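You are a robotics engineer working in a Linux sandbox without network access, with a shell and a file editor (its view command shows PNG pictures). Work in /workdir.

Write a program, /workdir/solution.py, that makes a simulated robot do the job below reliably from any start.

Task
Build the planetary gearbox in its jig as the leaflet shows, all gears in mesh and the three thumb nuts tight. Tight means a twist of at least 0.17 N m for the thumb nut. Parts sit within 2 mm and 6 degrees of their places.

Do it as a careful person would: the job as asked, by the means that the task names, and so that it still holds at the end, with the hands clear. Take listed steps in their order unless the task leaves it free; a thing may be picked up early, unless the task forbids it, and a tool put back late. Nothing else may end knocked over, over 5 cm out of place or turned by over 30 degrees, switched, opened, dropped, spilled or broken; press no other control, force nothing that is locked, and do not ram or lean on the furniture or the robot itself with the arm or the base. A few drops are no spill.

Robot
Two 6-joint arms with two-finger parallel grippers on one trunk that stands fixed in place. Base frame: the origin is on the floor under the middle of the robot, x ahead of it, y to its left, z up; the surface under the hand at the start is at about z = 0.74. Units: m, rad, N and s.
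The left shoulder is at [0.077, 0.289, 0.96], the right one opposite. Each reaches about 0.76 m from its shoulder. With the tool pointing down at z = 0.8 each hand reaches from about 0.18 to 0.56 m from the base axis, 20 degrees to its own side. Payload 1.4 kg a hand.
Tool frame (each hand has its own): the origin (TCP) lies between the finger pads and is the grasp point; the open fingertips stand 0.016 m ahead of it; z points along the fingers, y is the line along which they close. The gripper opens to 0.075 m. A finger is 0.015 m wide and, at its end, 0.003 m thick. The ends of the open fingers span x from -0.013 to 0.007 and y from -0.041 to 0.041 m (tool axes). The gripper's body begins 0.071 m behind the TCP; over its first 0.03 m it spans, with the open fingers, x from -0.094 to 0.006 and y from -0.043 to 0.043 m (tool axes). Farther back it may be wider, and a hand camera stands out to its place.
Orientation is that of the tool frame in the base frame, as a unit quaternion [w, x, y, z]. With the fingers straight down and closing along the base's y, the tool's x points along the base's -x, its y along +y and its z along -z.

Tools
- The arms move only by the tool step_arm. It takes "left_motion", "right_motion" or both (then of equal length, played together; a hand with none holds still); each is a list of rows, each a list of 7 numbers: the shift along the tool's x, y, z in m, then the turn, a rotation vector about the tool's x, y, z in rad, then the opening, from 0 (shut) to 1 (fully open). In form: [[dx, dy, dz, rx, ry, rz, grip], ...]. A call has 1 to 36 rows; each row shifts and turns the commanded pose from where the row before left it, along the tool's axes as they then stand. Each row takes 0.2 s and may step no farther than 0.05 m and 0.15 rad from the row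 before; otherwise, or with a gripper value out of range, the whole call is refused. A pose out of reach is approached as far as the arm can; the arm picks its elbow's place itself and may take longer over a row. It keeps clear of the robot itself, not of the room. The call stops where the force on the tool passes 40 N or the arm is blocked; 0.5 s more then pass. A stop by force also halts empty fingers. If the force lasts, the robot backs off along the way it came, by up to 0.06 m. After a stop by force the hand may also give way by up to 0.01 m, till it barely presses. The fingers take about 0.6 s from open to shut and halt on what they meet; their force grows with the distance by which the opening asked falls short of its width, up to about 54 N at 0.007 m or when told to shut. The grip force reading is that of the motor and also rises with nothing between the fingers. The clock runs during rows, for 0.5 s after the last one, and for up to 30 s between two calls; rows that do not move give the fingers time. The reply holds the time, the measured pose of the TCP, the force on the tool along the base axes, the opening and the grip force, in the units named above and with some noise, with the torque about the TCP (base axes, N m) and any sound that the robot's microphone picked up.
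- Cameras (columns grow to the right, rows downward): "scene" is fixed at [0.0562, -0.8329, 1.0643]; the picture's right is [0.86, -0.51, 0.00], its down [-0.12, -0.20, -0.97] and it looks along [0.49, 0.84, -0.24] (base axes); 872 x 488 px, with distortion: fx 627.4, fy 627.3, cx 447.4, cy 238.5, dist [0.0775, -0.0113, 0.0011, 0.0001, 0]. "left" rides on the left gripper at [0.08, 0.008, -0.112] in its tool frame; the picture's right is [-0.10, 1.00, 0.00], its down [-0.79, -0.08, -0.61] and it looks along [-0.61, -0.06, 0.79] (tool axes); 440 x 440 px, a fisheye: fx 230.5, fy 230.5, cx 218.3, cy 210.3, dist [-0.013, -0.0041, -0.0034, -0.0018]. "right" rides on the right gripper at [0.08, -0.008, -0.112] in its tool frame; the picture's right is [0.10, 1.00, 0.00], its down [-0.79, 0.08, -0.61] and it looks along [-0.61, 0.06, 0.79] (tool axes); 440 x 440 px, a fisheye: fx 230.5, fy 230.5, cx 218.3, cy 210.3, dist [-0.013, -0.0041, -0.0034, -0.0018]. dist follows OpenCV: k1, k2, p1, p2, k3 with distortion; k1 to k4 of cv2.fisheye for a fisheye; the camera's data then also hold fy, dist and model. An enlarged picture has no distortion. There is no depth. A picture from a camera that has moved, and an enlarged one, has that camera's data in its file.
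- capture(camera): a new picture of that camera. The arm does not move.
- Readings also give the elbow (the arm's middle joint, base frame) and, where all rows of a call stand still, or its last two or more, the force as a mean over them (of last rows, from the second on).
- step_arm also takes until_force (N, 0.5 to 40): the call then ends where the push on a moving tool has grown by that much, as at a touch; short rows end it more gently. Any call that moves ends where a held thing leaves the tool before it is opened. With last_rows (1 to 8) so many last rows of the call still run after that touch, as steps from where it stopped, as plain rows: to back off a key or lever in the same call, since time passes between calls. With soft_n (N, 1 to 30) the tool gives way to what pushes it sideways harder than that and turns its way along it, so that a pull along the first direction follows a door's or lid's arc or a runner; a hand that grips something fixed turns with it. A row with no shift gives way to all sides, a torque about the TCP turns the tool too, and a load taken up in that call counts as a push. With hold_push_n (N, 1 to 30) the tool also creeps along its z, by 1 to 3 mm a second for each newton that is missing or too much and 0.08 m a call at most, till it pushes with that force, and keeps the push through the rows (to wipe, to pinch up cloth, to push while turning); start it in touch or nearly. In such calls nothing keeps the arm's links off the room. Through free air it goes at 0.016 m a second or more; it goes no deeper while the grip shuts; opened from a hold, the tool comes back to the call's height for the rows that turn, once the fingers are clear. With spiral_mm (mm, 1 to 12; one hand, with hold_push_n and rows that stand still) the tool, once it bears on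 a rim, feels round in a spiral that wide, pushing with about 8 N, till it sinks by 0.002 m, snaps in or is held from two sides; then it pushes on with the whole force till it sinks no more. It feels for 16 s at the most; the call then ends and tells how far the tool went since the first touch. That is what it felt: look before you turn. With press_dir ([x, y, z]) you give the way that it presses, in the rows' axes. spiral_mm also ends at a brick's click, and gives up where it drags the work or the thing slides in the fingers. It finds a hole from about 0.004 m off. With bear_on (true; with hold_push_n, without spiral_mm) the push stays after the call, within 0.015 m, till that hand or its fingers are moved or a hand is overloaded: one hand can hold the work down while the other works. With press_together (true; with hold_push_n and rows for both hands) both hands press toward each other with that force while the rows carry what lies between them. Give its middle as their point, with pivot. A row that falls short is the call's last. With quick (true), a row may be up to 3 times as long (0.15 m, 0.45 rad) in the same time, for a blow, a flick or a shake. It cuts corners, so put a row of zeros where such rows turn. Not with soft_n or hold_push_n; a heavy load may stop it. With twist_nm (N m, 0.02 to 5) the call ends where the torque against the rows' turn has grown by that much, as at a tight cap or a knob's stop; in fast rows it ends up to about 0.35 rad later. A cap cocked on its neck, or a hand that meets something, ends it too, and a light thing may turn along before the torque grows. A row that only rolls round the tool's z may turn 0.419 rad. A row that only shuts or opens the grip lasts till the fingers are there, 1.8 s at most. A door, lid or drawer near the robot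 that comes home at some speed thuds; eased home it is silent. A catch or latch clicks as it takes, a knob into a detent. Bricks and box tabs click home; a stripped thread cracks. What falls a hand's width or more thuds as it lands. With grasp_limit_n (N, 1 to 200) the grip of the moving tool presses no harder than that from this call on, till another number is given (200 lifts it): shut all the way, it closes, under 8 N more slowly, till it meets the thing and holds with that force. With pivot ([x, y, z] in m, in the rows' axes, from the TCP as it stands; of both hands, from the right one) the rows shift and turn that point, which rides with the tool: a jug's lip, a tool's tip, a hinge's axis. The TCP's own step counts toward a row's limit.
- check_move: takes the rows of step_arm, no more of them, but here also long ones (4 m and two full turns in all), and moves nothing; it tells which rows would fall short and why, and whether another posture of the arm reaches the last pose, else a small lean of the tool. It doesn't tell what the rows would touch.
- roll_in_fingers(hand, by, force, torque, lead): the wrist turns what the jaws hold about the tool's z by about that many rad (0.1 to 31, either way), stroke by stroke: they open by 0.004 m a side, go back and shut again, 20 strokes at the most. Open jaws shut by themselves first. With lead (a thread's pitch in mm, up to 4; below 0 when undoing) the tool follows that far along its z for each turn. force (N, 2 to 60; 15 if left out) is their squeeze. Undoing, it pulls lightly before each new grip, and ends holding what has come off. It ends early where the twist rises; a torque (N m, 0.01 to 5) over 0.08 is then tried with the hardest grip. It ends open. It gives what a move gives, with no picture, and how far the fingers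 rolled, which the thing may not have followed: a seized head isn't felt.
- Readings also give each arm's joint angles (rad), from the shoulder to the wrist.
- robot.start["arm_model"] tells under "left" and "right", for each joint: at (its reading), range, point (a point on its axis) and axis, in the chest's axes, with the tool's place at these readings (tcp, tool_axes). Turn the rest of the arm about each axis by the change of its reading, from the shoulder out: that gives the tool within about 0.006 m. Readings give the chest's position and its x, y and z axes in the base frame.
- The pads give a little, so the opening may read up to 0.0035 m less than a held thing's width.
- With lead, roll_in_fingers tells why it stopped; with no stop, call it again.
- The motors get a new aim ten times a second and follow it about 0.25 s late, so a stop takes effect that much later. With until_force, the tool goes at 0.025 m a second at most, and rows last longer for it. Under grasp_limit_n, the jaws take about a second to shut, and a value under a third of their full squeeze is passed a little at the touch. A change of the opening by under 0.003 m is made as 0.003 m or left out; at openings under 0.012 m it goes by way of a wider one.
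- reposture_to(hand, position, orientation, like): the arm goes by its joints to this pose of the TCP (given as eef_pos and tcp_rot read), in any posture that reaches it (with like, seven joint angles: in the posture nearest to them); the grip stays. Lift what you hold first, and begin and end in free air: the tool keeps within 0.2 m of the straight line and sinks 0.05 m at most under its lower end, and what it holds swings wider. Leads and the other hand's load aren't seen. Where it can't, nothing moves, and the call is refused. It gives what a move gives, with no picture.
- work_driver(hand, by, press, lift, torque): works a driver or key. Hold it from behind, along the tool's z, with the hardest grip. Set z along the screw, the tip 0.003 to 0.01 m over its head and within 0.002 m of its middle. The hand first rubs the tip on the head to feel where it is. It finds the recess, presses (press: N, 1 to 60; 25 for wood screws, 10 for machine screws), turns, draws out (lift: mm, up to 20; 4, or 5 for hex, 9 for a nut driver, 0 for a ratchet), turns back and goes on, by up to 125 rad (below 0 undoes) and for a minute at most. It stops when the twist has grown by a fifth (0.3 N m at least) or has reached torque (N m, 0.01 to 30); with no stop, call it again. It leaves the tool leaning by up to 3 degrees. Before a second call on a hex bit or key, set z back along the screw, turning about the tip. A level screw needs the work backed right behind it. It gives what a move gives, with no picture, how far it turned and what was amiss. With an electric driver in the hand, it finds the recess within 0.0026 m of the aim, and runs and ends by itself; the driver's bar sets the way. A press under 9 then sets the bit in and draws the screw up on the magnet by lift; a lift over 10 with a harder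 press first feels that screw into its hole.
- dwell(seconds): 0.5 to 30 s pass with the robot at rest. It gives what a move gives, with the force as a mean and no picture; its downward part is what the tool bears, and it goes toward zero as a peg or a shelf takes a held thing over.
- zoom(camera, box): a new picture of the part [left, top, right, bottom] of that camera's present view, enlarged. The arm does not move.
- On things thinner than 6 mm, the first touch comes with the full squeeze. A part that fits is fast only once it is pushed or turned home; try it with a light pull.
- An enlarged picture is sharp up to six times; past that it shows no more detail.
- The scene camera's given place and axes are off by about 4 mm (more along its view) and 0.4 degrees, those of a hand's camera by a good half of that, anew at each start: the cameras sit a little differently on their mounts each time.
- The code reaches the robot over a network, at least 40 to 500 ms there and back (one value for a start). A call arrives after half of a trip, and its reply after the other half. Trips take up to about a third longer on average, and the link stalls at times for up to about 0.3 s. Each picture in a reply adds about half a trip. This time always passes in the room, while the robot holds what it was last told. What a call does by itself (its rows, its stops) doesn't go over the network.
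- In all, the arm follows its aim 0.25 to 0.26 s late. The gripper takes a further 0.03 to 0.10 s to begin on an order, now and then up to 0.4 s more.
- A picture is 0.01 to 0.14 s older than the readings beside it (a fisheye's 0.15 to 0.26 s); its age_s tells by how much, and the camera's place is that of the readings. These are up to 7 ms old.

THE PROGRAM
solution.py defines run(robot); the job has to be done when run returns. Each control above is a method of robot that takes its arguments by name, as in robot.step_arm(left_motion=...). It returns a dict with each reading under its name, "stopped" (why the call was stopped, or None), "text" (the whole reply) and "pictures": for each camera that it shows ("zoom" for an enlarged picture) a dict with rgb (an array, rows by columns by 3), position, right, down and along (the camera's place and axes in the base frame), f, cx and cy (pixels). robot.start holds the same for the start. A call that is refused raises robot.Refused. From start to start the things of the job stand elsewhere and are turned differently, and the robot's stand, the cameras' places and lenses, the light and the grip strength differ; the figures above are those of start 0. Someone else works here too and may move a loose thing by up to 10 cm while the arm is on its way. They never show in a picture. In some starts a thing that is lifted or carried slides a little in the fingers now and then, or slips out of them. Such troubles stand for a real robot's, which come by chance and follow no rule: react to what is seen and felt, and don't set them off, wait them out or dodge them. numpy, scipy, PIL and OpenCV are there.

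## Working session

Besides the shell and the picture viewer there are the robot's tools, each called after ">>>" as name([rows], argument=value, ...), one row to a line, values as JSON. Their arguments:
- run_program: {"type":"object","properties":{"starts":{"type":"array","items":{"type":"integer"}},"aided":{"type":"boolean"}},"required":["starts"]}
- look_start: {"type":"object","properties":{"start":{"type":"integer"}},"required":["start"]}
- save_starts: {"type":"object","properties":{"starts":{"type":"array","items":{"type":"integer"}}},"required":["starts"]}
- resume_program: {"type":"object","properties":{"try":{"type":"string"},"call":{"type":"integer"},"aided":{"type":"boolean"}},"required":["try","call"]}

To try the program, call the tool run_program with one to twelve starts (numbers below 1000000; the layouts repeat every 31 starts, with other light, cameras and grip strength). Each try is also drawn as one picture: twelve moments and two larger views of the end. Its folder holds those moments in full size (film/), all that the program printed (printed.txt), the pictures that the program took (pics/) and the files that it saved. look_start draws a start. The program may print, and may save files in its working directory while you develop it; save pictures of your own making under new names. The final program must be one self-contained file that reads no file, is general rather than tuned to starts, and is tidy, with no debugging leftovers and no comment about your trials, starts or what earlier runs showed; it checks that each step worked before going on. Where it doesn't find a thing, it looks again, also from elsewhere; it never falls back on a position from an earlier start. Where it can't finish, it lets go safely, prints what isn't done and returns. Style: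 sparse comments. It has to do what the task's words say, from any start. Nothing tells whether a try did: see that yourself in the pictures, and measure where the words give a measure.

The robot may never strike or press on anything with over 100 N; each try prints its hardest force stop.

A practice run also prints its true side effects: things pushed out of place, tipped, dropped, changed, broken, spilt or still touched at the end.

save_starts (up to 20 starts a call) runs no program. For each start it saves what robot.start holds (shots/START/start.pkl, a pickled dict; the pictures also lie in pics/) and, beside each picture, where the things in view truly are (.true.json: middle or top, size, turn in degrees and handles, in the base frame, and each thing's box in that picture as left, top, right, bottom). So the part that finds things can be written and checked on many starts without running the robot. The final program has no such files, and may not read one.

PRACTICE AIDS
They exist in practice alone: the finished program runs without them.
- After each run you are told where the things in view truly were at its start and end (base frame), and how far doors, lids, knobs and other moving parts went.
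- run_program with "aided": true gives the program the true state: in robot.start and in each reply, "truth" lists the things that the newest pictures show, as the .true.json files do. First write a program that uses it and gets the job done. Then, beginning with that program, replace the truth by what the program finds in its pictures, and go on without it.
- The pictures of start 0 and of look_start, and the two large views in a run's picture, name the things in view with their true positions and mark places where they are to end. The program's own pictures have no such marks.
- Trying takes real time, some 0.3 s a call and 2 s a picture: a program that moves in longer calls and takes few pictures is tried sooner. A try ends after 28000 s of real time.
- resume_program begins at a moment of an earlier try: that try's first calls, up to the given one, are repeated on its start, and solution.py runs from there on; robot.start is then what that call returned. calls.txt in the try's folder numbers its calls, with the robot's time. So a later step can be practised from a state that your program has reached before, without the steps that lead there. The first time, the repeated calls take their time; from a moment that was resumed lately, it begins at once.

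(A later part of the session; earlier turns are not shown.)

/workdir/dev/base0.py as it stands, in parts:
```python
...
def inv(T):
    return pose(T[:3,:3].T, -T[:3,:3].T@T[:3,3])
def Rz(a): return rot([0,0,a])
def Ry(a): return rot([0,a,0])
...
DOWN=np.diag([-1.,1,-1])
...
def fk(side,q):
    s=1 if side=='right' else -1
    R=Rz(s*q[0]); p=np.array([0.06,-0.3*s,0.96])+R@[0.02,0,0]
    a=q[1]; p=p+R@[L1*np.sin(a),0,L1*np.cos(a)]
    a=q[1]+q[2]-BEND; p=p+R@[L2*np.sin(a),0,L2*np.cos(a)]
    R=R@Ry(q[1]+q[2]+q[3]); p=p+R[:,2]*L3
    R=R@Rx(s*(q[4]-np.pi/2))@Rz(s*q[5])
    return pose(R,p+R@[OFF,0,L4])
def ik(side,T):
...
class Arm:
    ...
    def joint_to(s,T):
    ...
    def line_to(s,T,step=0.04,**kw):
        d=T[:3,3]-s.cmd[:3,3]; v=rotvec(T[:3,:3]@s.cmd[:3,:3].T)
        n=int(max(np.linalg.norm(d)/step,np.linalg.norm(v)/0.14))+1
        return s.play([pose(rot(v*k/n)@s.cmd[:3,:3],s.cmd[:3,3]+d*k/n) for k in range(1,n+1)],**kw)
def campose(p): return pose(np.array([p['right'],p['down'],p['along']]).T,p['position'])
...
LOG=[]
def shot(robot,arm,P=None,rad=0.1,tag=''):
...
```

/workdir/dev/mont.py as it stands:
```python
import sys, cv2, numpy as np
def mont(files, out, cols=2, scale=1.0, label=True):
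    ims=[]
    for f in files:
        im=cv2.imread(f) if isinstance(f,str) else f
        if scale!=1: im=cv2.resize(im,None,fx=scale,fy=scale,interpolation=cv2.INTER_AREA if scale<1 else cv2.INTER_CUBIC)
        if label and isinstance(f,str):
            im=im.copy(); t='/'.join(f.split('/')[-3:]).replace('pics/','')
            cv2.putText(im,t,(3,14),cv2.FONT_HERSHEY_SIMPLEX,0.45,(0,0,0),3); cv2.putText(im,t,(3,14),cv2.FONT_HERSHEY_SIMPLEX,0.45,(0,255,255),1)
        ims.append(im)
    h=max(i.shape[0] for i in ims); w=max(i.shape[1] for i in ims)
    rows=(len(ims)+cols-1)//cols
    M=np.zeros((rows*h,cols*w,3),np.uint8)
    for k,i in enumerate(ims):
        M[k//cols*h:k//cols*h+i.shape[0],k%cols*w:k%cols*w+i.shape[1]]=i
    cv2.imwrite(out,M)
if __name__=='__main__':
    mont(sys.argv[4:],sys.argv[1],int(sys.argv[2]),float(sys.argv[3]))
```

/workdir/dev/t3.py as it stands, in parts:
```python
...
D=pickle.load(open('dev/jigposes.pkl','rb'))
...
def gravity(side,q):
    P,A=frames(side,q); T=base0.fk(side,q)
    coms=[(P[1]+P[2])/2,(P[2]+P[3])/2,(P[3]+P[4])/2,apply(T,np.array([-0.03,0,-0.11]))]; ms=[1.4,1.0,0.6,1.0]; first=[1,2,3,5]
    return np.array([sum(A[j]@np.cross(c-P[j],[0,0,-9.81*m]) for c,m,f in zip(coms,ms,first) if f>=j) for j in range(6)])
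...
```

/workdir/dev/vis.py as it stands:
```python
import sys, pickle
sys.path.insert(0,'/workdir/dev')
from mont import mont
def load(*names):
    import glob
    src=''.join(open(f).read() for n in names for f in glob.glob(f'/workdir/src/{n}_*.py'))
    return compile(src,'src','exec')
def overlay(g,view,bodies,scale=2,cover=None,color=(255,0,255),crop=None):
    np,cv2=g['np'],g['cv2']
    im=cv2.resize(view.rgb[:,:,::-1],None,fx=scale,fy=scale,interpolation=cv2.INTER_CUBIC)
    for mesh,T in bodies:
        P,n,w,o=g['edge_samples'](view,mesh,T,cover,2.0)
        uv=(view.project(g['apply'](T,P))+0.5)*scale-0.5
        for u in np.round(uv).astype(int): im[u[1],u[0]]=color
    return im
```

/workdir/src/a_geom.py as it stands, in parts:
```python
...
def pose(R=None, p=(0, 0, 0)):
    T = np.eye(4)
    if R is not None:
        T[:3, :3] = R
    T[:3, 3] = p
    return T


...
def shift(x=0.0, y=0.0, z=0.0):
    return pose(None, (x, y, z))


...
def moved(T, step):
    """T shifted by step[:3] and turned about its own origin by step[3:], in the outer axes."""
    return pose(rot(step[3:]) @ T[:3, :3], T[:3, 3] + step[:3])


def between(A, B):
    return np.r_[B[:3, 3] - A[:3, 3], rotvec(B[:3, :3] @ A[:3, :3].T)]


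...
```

```bash
cd /workdir && cat > dev/t4.py <<'E'
from t3 import *
cal={}
for st,G in D.items():
    G=[g for g in G if g['score']>0.65]
    for g in G: g['M']=inv(g['cam'])@g['T']; g['M'][:3,3]*=124/130; g['X']=inv(base0.fk(g['side'],g['q']))@g['cam']; g['tau']=gravity(g['side'],g['q']); g['e']=base0.ik(g['side'],g['cmd'])-g['q']
    J0=G[0]['T']
    for mode in ('off','off+flex','off+base','off+base+flex+back+scale'):
        def res(x):
            J=pose(None,[x[0],x[1],0.778]); r=[]
            for g in G:
                y=x[2:38] if g['side']=='left' else x[38:]
                dq=y[:6]+('flex' in mode)*y[12:18]*g['tau']+('back' in mode)*y[18:24]*np.sign(g['e'])+('scale' in mode)*y[30:36]*(g['q']-[0.5,0.8,1.2,0.8,1.57,0])
                B=shift(0.06,0.3*(1 if g['side']=='left' else -1),0.92); B=moved(B,y[24:30]*('base' in mode))@inv(B)
                C=B@base0.fk(g['side'],g['q']+dq)@g['X']@moved(np.eye(4),y[6:12])
                b=between(J,C@g['M']); r.append(b/([0.001]*3+[0.003]*3))
            return np.r_[np.ravel(r),x[2:]/np.tile([0.1]*6+[0.002]*3+[0.004]*3+[0.05]*6+[0.02]*6+[0.01]*3+[0.02]*3+[0.02]*6,2)]
        s=least_squares(res,np.r_[J0[:2,3],np.zeros(72)],loss='cauchy',f_scale=2)
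        r=res(s.x)[:len(G)*6].reshape(-1,6)*([1]*3+[0.003/DEG]*3)
        print(st,mode,'J',s.x[:2]*1000,'mad',1.48*np.median(np.abs(r),0))
        if mode=='off': cal[st]=s.x
        if mode in ('off','off+base'):
          for y in (s.x[2:38],s.x[38:]): print('    off',y[:6]/DEG,'cam',y[6:9]*1000,y[9:12]/DEG,*(['base',y[24:27]*1000,y[27:30]/DEG] if mode!='off' else []))
pickle.dump(cal,open('dev/cal0.pkl','wb'))
E
python3 dev/t4.py
```

```text
0 off J [489.3  -35.43] mad [1.06 0.97 0.93 0.17 0.18 0.18]
    off [ 0.05 -0.34  1.15 -1.26 -0.98  3.01] cam [-2.29  3.16  3.41] [-0.29  0.22  0.25]
    off [-0.64  1.14 -1.18  2.82  1.25 -1.49] cam [-1.54  0.71 -0.03] [0.12 0.21 0.22]
0 off+flex J [488.64 -32.73] mad [1.   0.97 0.75 0.18 0.13 0.18]
0 off+base J [487.17 -31.69] mad [0.69 0.78 0.5  0.09 0.09 0.17]
    off [-0.43  0.17  0.41 -1.05 -1.57  2.83] cam [-0.58  3.9   4.14] [-0.19  0.01  0.03] base [-6.86  2.33 -0.38] [ 0.62 -0.51  0.02]
    off [ 0.35 -0.42  0.14  2.58  0.96 -0.44] cam [-0.52  0.17 -1.08] [-0.01  0.05  0.06] base [ 6.86 -2.33 -0.67] [-0.7   0.35  0.01]
0 off+base+flex+back+scale J [485.99 -31.64] mad [0.55 0.76 0.42 0.07 0.07 0.12]
2 off J [446.63  22.84] mad [0.75 0.95 0.9  0.1  0.13 0.15]
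    off [-0.17 -0.22  0.63 -1.76 -0.25 -4.7 ] cam [ 0.24  2.93 -4.42] [-0.01  0.11  0.08]
    off [-0.9   0.33 -0.44 -0.52 -2.28 -0.55] cam [-0.52  1.46  4.13] [-0.02  0.02  0.03]
2 off+flex J [446.42  23.71] mad [0.76 0.9  0.9  0.12 0.1  0.15]
2 off+base J [445.78  23.25] mad [0.75 0.89 0.42 0.08 0.07 0.14]
    off [-0.28  0.1   0.31 -1.7  -0.74 -4.66] cam [ 0.99  2.6  -3.89] [-0.01 -0.01 -0.03] base [-1.93  1.16  0.6 ] [ 0.49 -0.44  0.01]
    off [-0.62  0.1   0.   -0.77 -2.55 -0.19] cam [-0.46  1.42  3.78] [-0.03  0.03  0.03] base [ 1.93 -1.16  0.71] [-0.35 -0.21 -0.02]
2 off+base+flex+back+scale J [444.75  22.96] mad [0.57 0.75 0.29 0.08 0.07 0.12]
10 off J [543.54 -85.68] mad [1.05 1.19 1.83 0.22 0.19 0.19]
    off [ 1.68 -0.68  1.44 -3.38  2.73  2.26] cam [-0.01  2.5  -3.65] [-0.03  0.79  0.18]
    off [-1.44  1.01 -0.91  1.65 -0.54 -0.94] cam [-0.27  2.43  3.13] [-0.19  0.01  0.03]
10 off+flex J [544.59 -83.19] mad [1.03 1.09 1.53 0.21 0.15 0.18]
10 off+base J [543.57 -78.84] mad [0.9  0.98 0.67 0.1  0.13 0.18]
    off [ 0.47 -0.07  0.34 -3.12  2.12  1.76] cam [ 2.51  2.18 -1.79] [0.02 0.28 0.1 ] base [-10.11   0.61   1.68] [ 0.53 -0.18 -0.02]
    off [-0.49  0.05  0.67  1.22 -1.19  0.21] cam [0.66 0.96 1.83] [-0.21 -0.12 -0.11] base [10.11 -0.61 -0.53] [-0.71 -0.46 -0.02]
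10 off+base+flex+back+scale J [544.12 -79.14] mad [0.66 1.06 0.62 0.08 0.1  0.13]
14 off J [492.94  66.66] mad [0.62 0.9  0.94 0.11 0.14 0.16]
    off [ 0.27 -0.18  0.66 -1.4   0.21  2.57] cam [-2.07 -0.42  1.24] [0.12 0.22 0.24]
    off [ 0.03  0.46  0.17 -0.07  1.63 -1.28] cam [ 1.14 -0.27 -3.7 ] [ 0.04 -0.08 -0.09]
14 off+flex J [493.06  68.32] mad [0.63 0.89 0.77 0.1  0.09 0.17]
14 off+base J [491.52  69.61] mad [0.62 0.87 0.52 0.08 0.07 0.13]
    off [-0.05 -0.06  0.48 -1.37 -0.1   2.36] cam [-1.05 -0.52  1.62] [0.13 0.09 0.1 ] base [-3.3   1.1   0.38] [ 0.39 -0.19  0.  ]
    off [ 0.44  1.02  0.29 -0.13  0.99 -0.54] cam [ 1.42 -0.24 -3.99] [ 0.14 -0.05 -0.09] base [ 3.3 -1.1 -0.1] [-0.29 -1.11  0.02]
14 off+base+flex+back+scale J [490.87  69.31] mad [0.56 0.81 0.3  0.07 0.06 0.11]
```

```bash
cd /workdir && cat > dev/exp2.py <<'E'
def run(robot):
    import os
    st=int(os.getcwd().split('start')[-1])
    x=pickle.load(open('/workdir/dev/cal0.pkl','rb'))[st]
    cal={'left':x[2:38],'right':x[38:]}
    A={s:Arm(robot,s) for s in ('left','right')}
    things=robot.start['truth']
    park={s:pose(Rz(0)@DOWN,[0.28,0.42*(1 if s=='left' else -1),0.98]) for s in A}
    for s in A: A[s].joint_to(park[s])
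    p0=robot.start['pictures']['scene']
    for t in things:
        X=(inv(campose(p0))@[*t['centre'],1])[:3]; xy=X[:2]/X[2]; r2=xy@xy; u=xy*(1+p0['dist'][0]*r2+p0['dist'][1]*r2*r2)*p0['f']+[p0['cx'],p0['cy']]
        h=max(40,max(t['size'])*0.6*p0['f']/X[2])
        p=robot.zoom(camera='scene',box=[int(v) for v in (u[0]-h,u[1]-h,u[0]+h,u[1]+h)])['pictures']['zoom']
        LOG.append(dict(side='scene',pic=p,tag=t))
    rng=np.random.default_rng(1)
    seen={}
    for t in things:
        P=np.array(t['centre']); s='left' if P[1]>0 else 'right'; arm=A[s]; sg=1 if s=='left' else -1
        seen[t['name']]=seen.get(t['name'],0)+1
        if seen[t['name']]>2: continue
        n=0; tries=0
        while n<7 and tries<3000:
            tries+=1
            az=np.arctan2(P[1]-0.3*sg,P[0]-0.06)
            R=Rz(az+rng.uniform(-1.7,1.7))@Ry([0.3,0.1,-0.2,-0.4,-0.6,-0.8,-0.9][n]+rng.normal(0,0.02+tries/3000))@DOWN
            T=pose(R,P-R@[0.015,0,0.05+max(t['size'])*0.25])
            low=min((T@c)[2] for c in ([0,0,0.016,1],[0.1,0,-0.11,1],[-0.094,0,-0.071,1]))
            if low<0.80: T[2,3]+=0.80-low
            q=ik(s,T)
            if q is None or max((T@[x,0,-0.071,1])[0] for x in (-0.094,0.1))>[t['centre'][0] for t in things if t['name']=='middle carrier'][0]+0.17: continue
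            Tc=fk(s,q-cal[s][:6])
            if ik(s,Tc) is None: continue
            up=arm.cmd.copy(); up[2,3]=max(up[2,3],0.88)
            if ik(s,up) is not None: arm.line_to(up)
            up=Tc.copy(); up[2,3]=max(up[2,3],0.88)
            if not arm.joint_to(up): continue
            arm.line_to(Tc); n+=1
            Tt=fk(s,arm.q+cal[s][:6])
            shot(robot,arm,(arm.T@inv(Tt)@[*P,1])[:3],0.011+max(t['size'])*0.6,t)
            LOG[-1]['corr']=Tt@inv(arm.T)
        up=arm.cmd.copy(); up[2,3]=max(up[2,3],0.9); arm.line_to(up)
        arm.joint_to(park[s])
    pickle.dump(dict(log=LOG,things=things),open('log.pkl','wb'))
E
cat dev/base0.py dev/exp2.py > solution.py
```

```text
(no output)
```

>>> run_program(starts=[0,2], aided=true)

```text
start 0: the program ran to its end; ended at 459 s after 393 calls; force stops 0; side effects: none; picture: runs/007_start0/film.png
truly, at the start (base frame, m): output bearing middle [0.363, -0.307, 0.758], turned -96.0 degrees; output carrier middle [0.615, -0.1, 0.772], turned 86.0 degrees; middle carrier middle [0.48, -0.227, 0.77], turned -110.0 degrees; middle sun gear middle [0.373, 0.047, 0.768], turned 140.0 degrees; input sun gear middle [0.388, -0.019, 0.77], turned 109.0 degrees; planet gear middle [0.445, 0.346, 0.746], turned -27.0 degrees; planet gear middle [0.505, 0.306, 0.76], turned 88.0 degrees; planet gear middle [0.397, 0.248, 0.76], turned 176.0 degrees; planet gear middle [0.384, 0.31, 0.76], turned 31.0 degrees; planet gear middle [0.454, 0.265, 0.76], turned 156.0 degrees; planet gear middle [0.435, 0.132, 0.76], turned 73.0 degrees; ring gear middle [0.61, 0.285, 0.764], turned 135.0 degrees; ring gear middle [0.556, 0.119, 0.764], turned -94.0 degrees; gearbox spider middle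 [0.563, -0.308, 0.767], turned -82.0 degrees; hand crank middle [0.409, -0.158, 0.768], turned 48.0 degrees; thumb nut middle [0.369, -0.39, 0.75], turned 114.0 degrees
truly, at the end (base frame, m): output bearing middle [0.363, -0.307, 0.758], turned -96.0 degrees; output carrier middle [0.615, -0.1, 0.772], turned 86.0 degrees; middle carrier middle [0.48, -0.227, 0.77], turned -110.0 degrees; middle sun gear middle [0.373, 0.047, 0.768], turned 140.0 degrees; input sun gear middle [0.388, -0.019, 0.77], turned 109.0 degrees; planet gear middle [0.445, 0.346, 0.746], turned -27.0 degrees; planet gear middle [0.505, 0.306, 0.76], turned 88.0 degrees; planet gear middle [0.397, 0.248, 0.76], turned 176.0 degrees; planet gear middle [0.384, 0.31, 0.76], turned 31.0 degrees; planet gear middle [0.454, 0.265, 0.76], turned 156.0 degrees; planet gear middle [0.435, 0.132, 0.76], turned 73.0 degrees; ring gear middle [0.61, 0.285, 0.764], turned 135.0 degrees; ring gear middle [0.556, 0.119, 0.764], turned -94.0 degrees; gearbox spider middle [0.563, -0.308, 0.767], turned -82.0 degrees; hand crank middle [0.409, -0.158, 0.768], turned 48.0 degrees; thumb nut middle [0.369, -0.39, 0.75], turned 114.0 degrees

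start 2: the program ran to its end; ended at 469 s after 382 calls; force stops 0; side effects: none; picture: runs/007_start2/film.png
truly, at the start (base frame, m): output bearing middle [0.407, -0.267, 0.758], turned 76.0 degrees; output carrier middle [0.518, -0.129, 0.774], turned -78.0 degrees; middle carrier middle [0.43, -0.177, 0.77], turned -110.0 degrees; middle sun gear middle [0.271, -0.074, 0.75], turned 121.0 degrees; input sun gear middle [0.408, -0.38, 0.751], turned 130.0 degrees; planet gear middle [0.294, 0.256, 0.753], turned 105.0 degrees; planet gear middle [0.356, 0.185, 0.76], turned -103.0 degrees; planet gear middle [0.307, 0.124, 0.76], turned -95.0 degrees; planet gear middle [0.353, 0.266, 0.76], turned -83.0 degrees; planet gear middle [0.4, 0.269, 0.76], turned -103.0 degrees; planet gear middle [0.345, 0.365, 0.76], turned 123.0 degrees; ring gear middle [0.505, 0.331, 0.764], turned -129.0 degrees; ring gear middle [0.506, 0.169, 0.764], turned -94.0 degrees; gearbox spider middle [0.513, -0.258, 0.767], turned -82.0 degrees; hand crank middle [0.304, 0.002, 0.768], turned -55.0 degrees; thumb nut middle [0.322, -0.211, 0.761], turned 3.0 degrees
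truly, at the end (base frame, m): output bearing middle [0.353, -0.289, 0.758], turned 74.0 degrees; output carrier middle [0.518, -0.129, 0.774], turned -78.0 degrees; middle carrier middle [0.43, -0.177, 0.77], turned -110.0 degrees; middle sun gear middle [0.271, -0.074, 0.75], turned 121.0 degrees; input sun gear middle [0.408, -0.38, 0.751], turned 130.0 degrees; planet gear middle [0.294, 0.256, 0.753], turned 105.0 degrees; planet gear middle [0.356, 0.185, 0.76], turned -103.0 degrees; planet gear middle [0.307, 0.124, 0.76], turned -95.0 degrees; planet gear middle [0.353, 0.266, 0.76], turned -83.0 degrees; planet gear middle [0.4, 0.269, 0.76], turned -103.0 degrees; planet gear middle [0.345, 0.365, 0.76], turned 123.0 degrees; ring gear middle [0.505, 0.331, 0.764], turned -129.0 degrees; ring gear middle [0.506, 0.169, 0.764], turned -94.0 degrees; gearbox spider middle [0.513, -0.258, 0.767], turned -82.0 degrees; hand crank middle [0.304, 0.002, 0.768], turned -55.0 degrees; thumb nut middle [0.322, -0.211, 0.761], turned 3.0 degrees
```

```bash
cd /workdir; ls runs; python3 - <<'E'
import pickle,sys; sys.path.insert(0,'dev')
from mont import mont
L=pickle.load(open('runs/007_start0/log.pkl','rb'))['log']
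L=[l for l in L if l['side']!='scene']
print([(i,l['tag']['name']) for i,l in enumerate(L)][::7])
mont([L[i+k]['pic']['rgb'][:,:,::-1].copy() for i in (0,7,14,21) for k in (0,2,4,6)],'dev/a.png',4,1.0)
E
```

```text
002_start1
004_start0
005_start0
006_start0
006_start10
006_start14
006_start2
007_start0
007_start2
[(0, 'output bearing'), (7, 'output carrier'), (14, 'middle carrier'), (21, 'middle sun gear'), (28, 'input sun gear'), (35, 'planet gear'), (42, 'planet gear'), (49, 'ring gear'), (56, 'ring gear'), (63, 'gearbox spider'), (70, 'hand crank'), (77, 'thumb nut')]
```

View /workdir/dev/a.png

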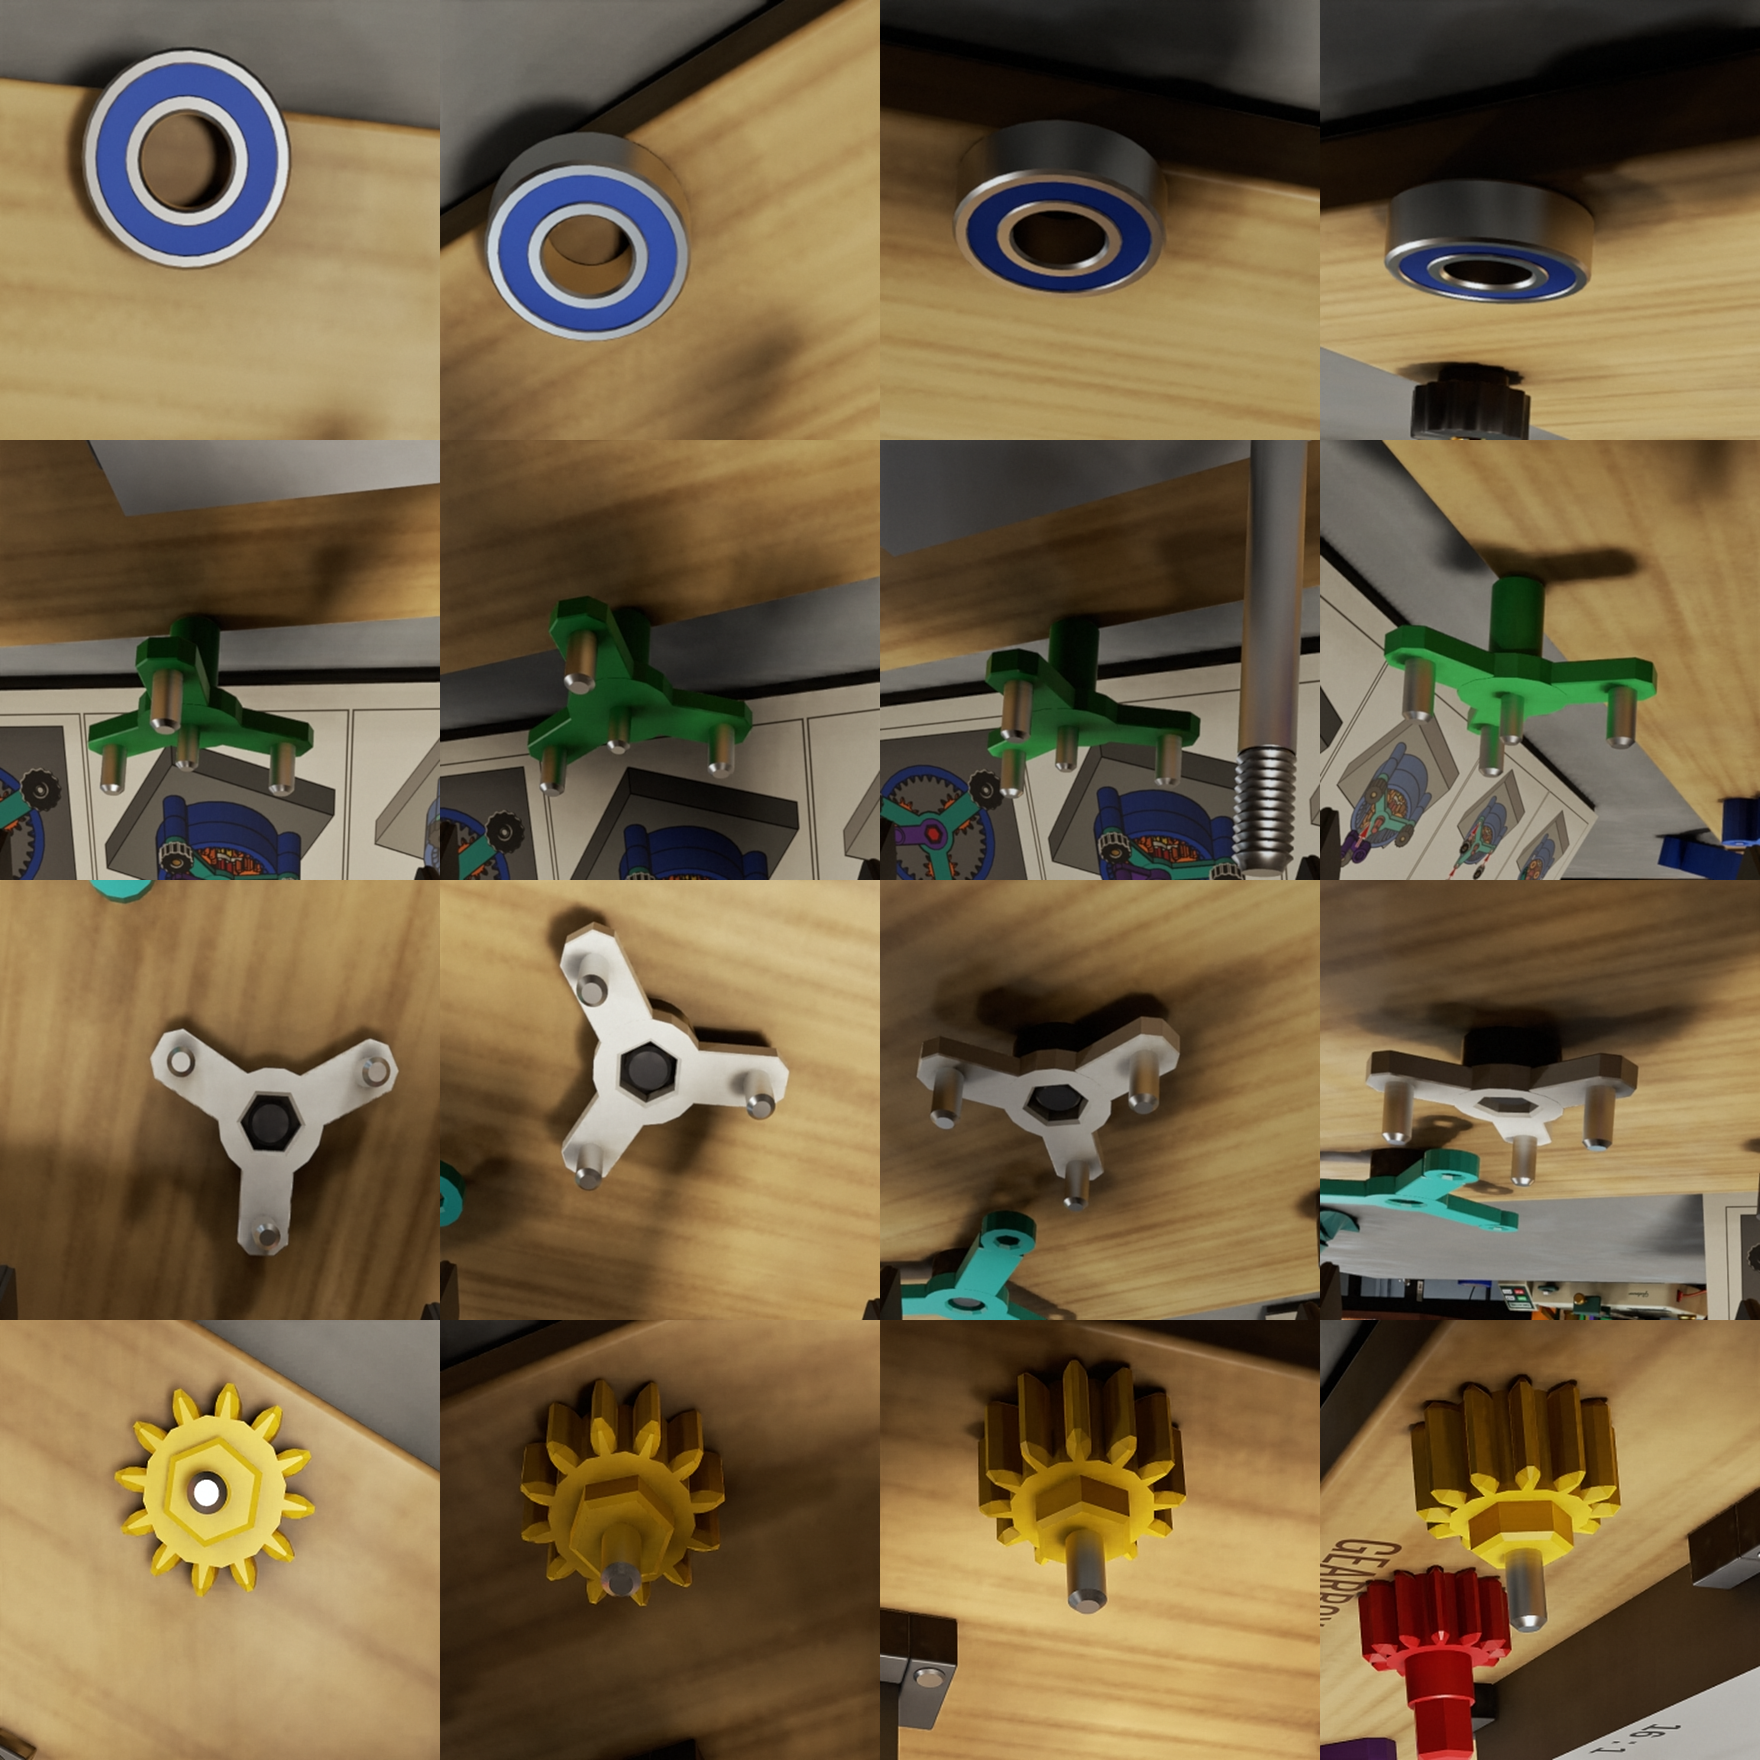

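```bash
cd /workdir; python3 - <<'E'
import pickle,sys; sys.path.insert(0,'dev')
from mont import mont
L=pickle.load(open('runs/007_start0/log.pkl','rb'))['log']
L=[l for l in L if l['side']!='scene']
M=pickle.load(open('runs/007_start2/log.pkl','rb'))['log']
M=[l for l in M if l['side']!='scene']
f=lambda l:l['pic']['rgb'][::-1,::-1,::-1].copy()
mont([f(L[i+k]) for i in (28,42,70,77) for k in (0,2,4,6)],'dev/a.png',4,1.0)
mont([f(M[i+k]) for i in (21,28) for k in (0,2,4,5)]+[f(M[i]) for i in (35,37,39,41,77,79,81,83)],'dev/b.png',4,1.0)
E
```

```text
(no output)
```

View /workdir/dev/a.png

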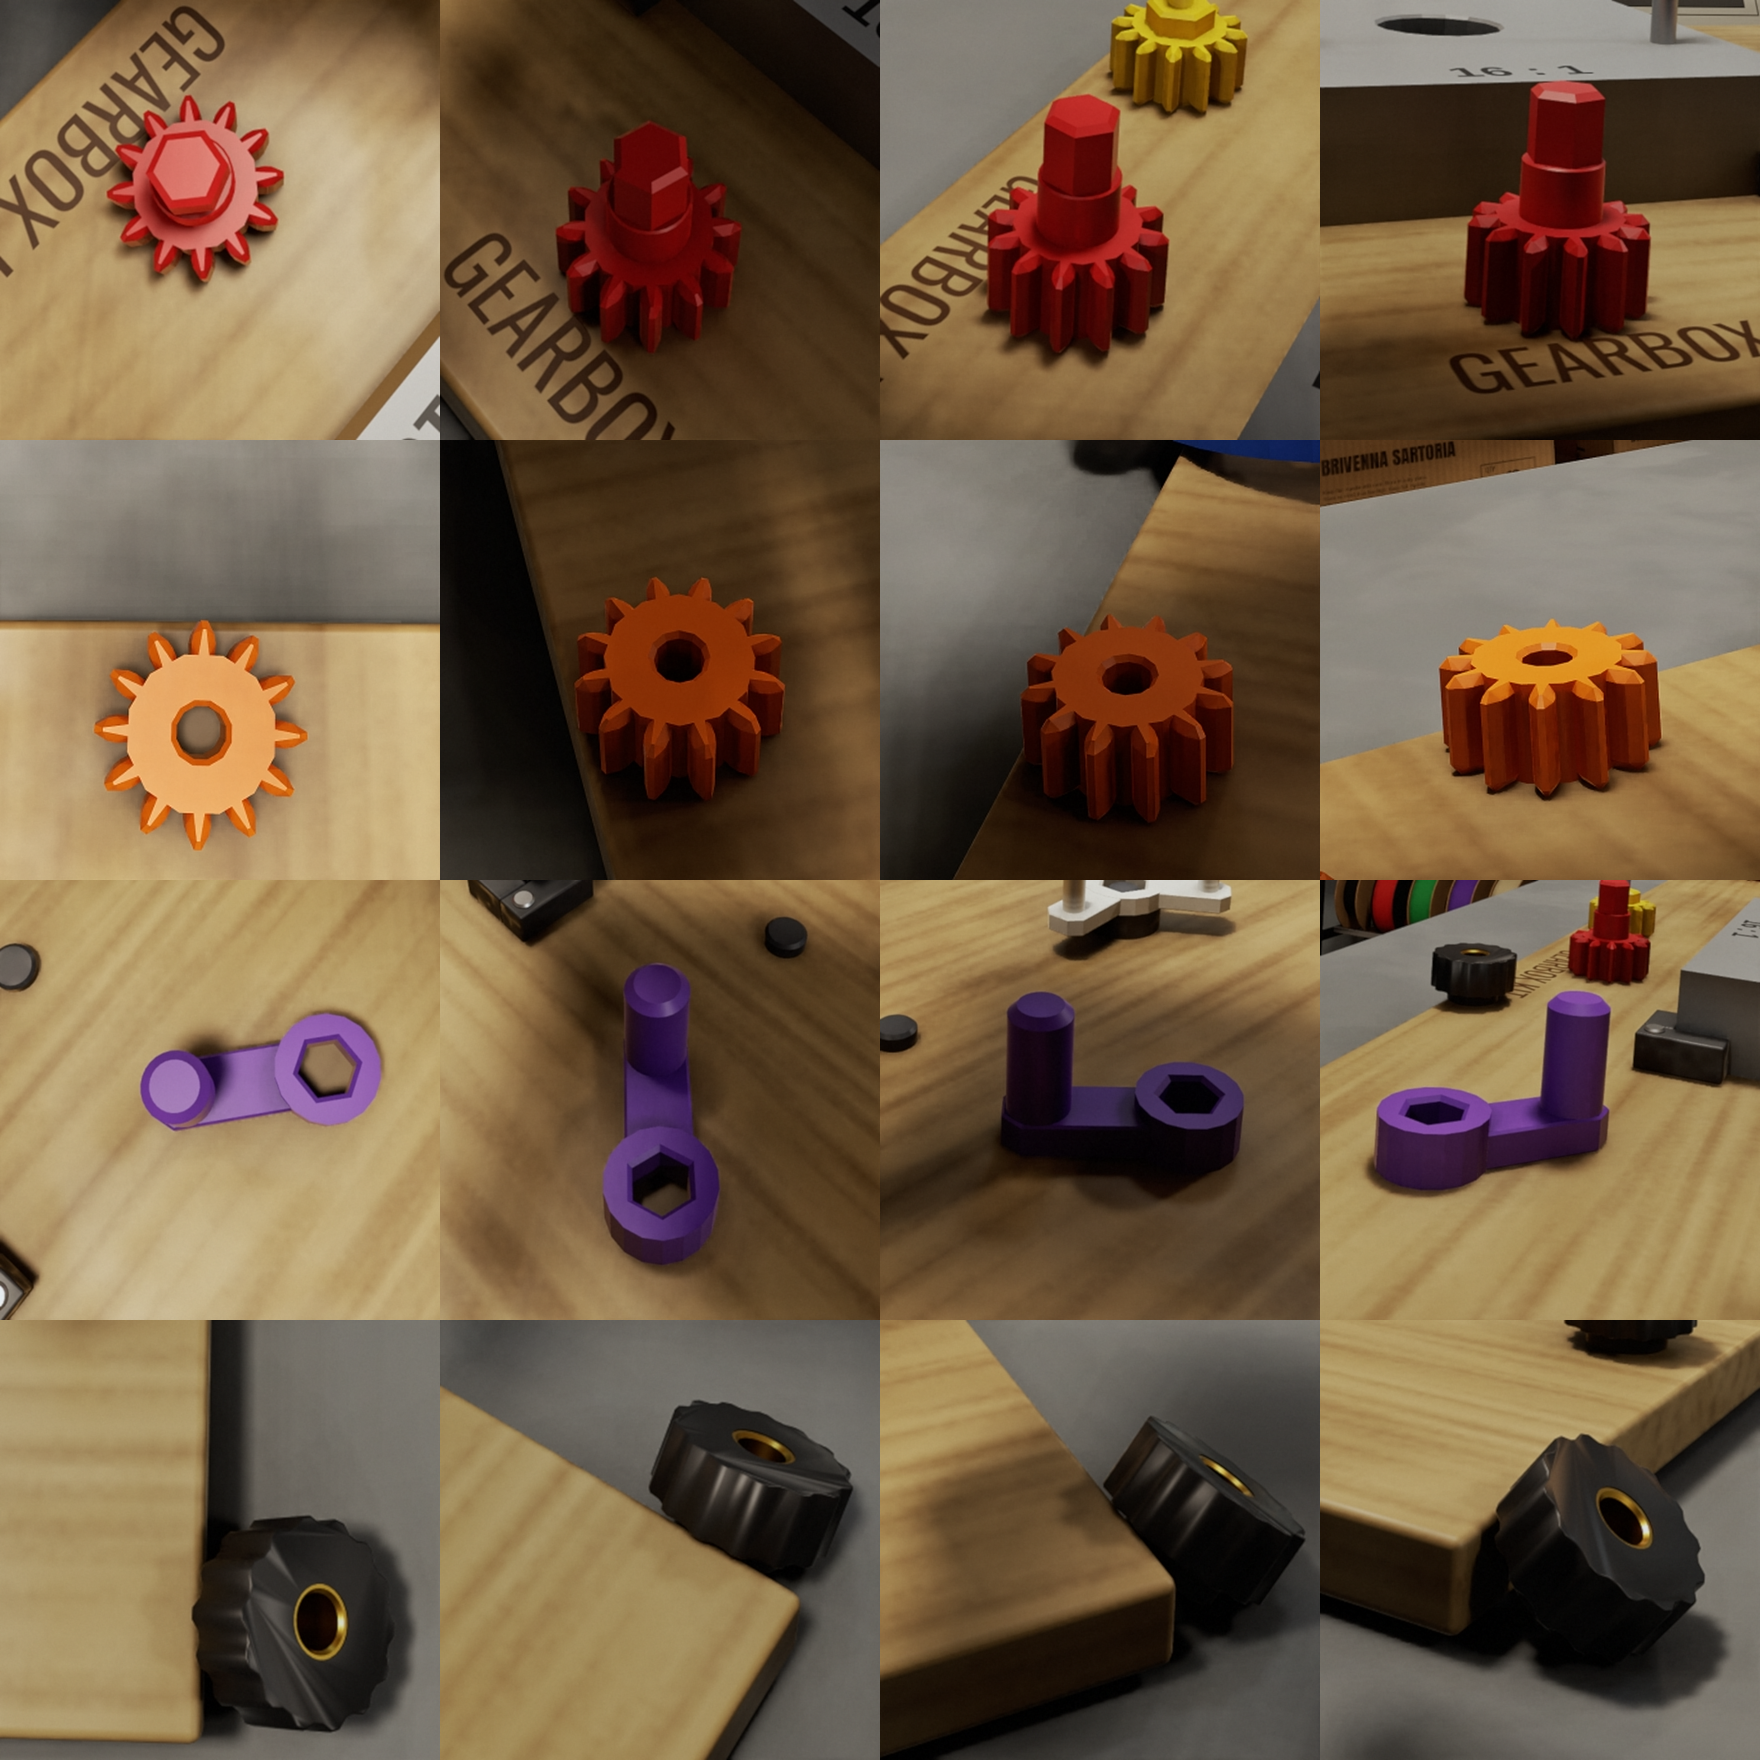

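View /workdir/dev/b.png

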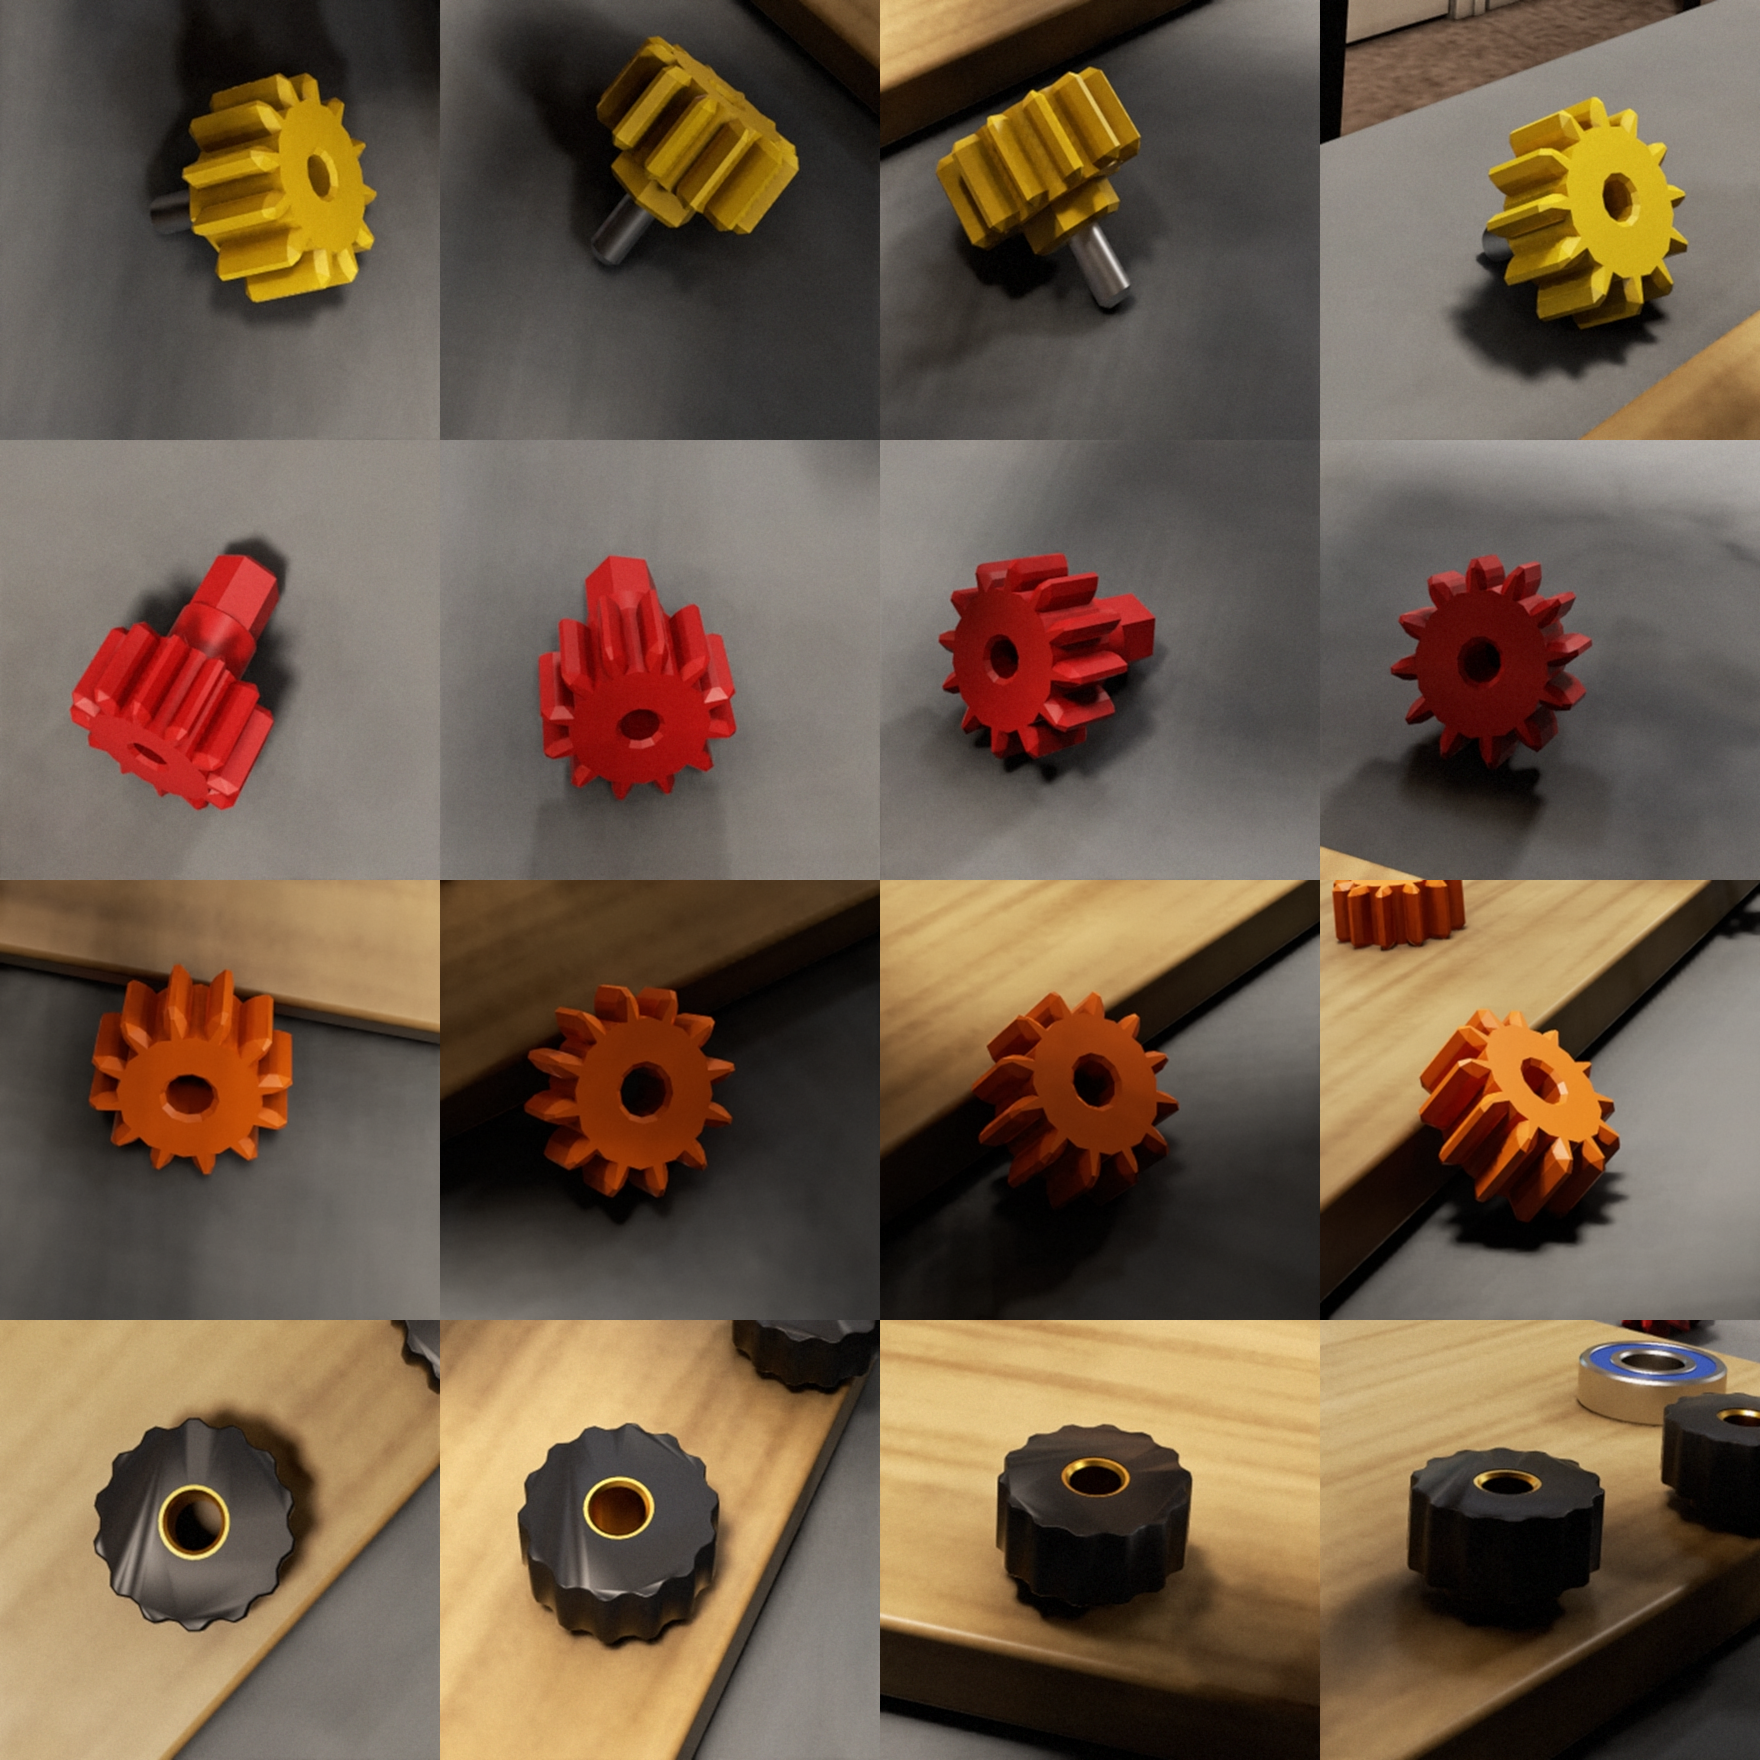

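```bash
cd /workdir; python3 - <<'E'
import pickle,sys,cv2; sys.path.insert(0,'dev')
from mont import mont
L=pickle.load(open('runs/007_start0/log.pkl','rb'))['log']
L=[l for l in L if l['side']!='scene']
M=pickle.load(open('runs/007_start2/log.pkl','rb'))['log']
S=[l for l in M if l['side']=='scene']
M=[l for l in M if l['side']!='scene']
f=lambda l:l['pic']['rgb'][::-1,::-1,::-1].copy()
mont([f(M[i]) for i in (49,52,55,63,65,69)],'dev/a.png',3,1.5)
mont([f(L[42])[40:320,100:380],f(L[48])[70:350,70:350],f(M[7]),f(M[9])][:2]+[f(M[7])[80:360,80:360],f(M[12])[80:360,80:360]],'dev/b.png',2,2.5)
E
```

```text
(no output)
```

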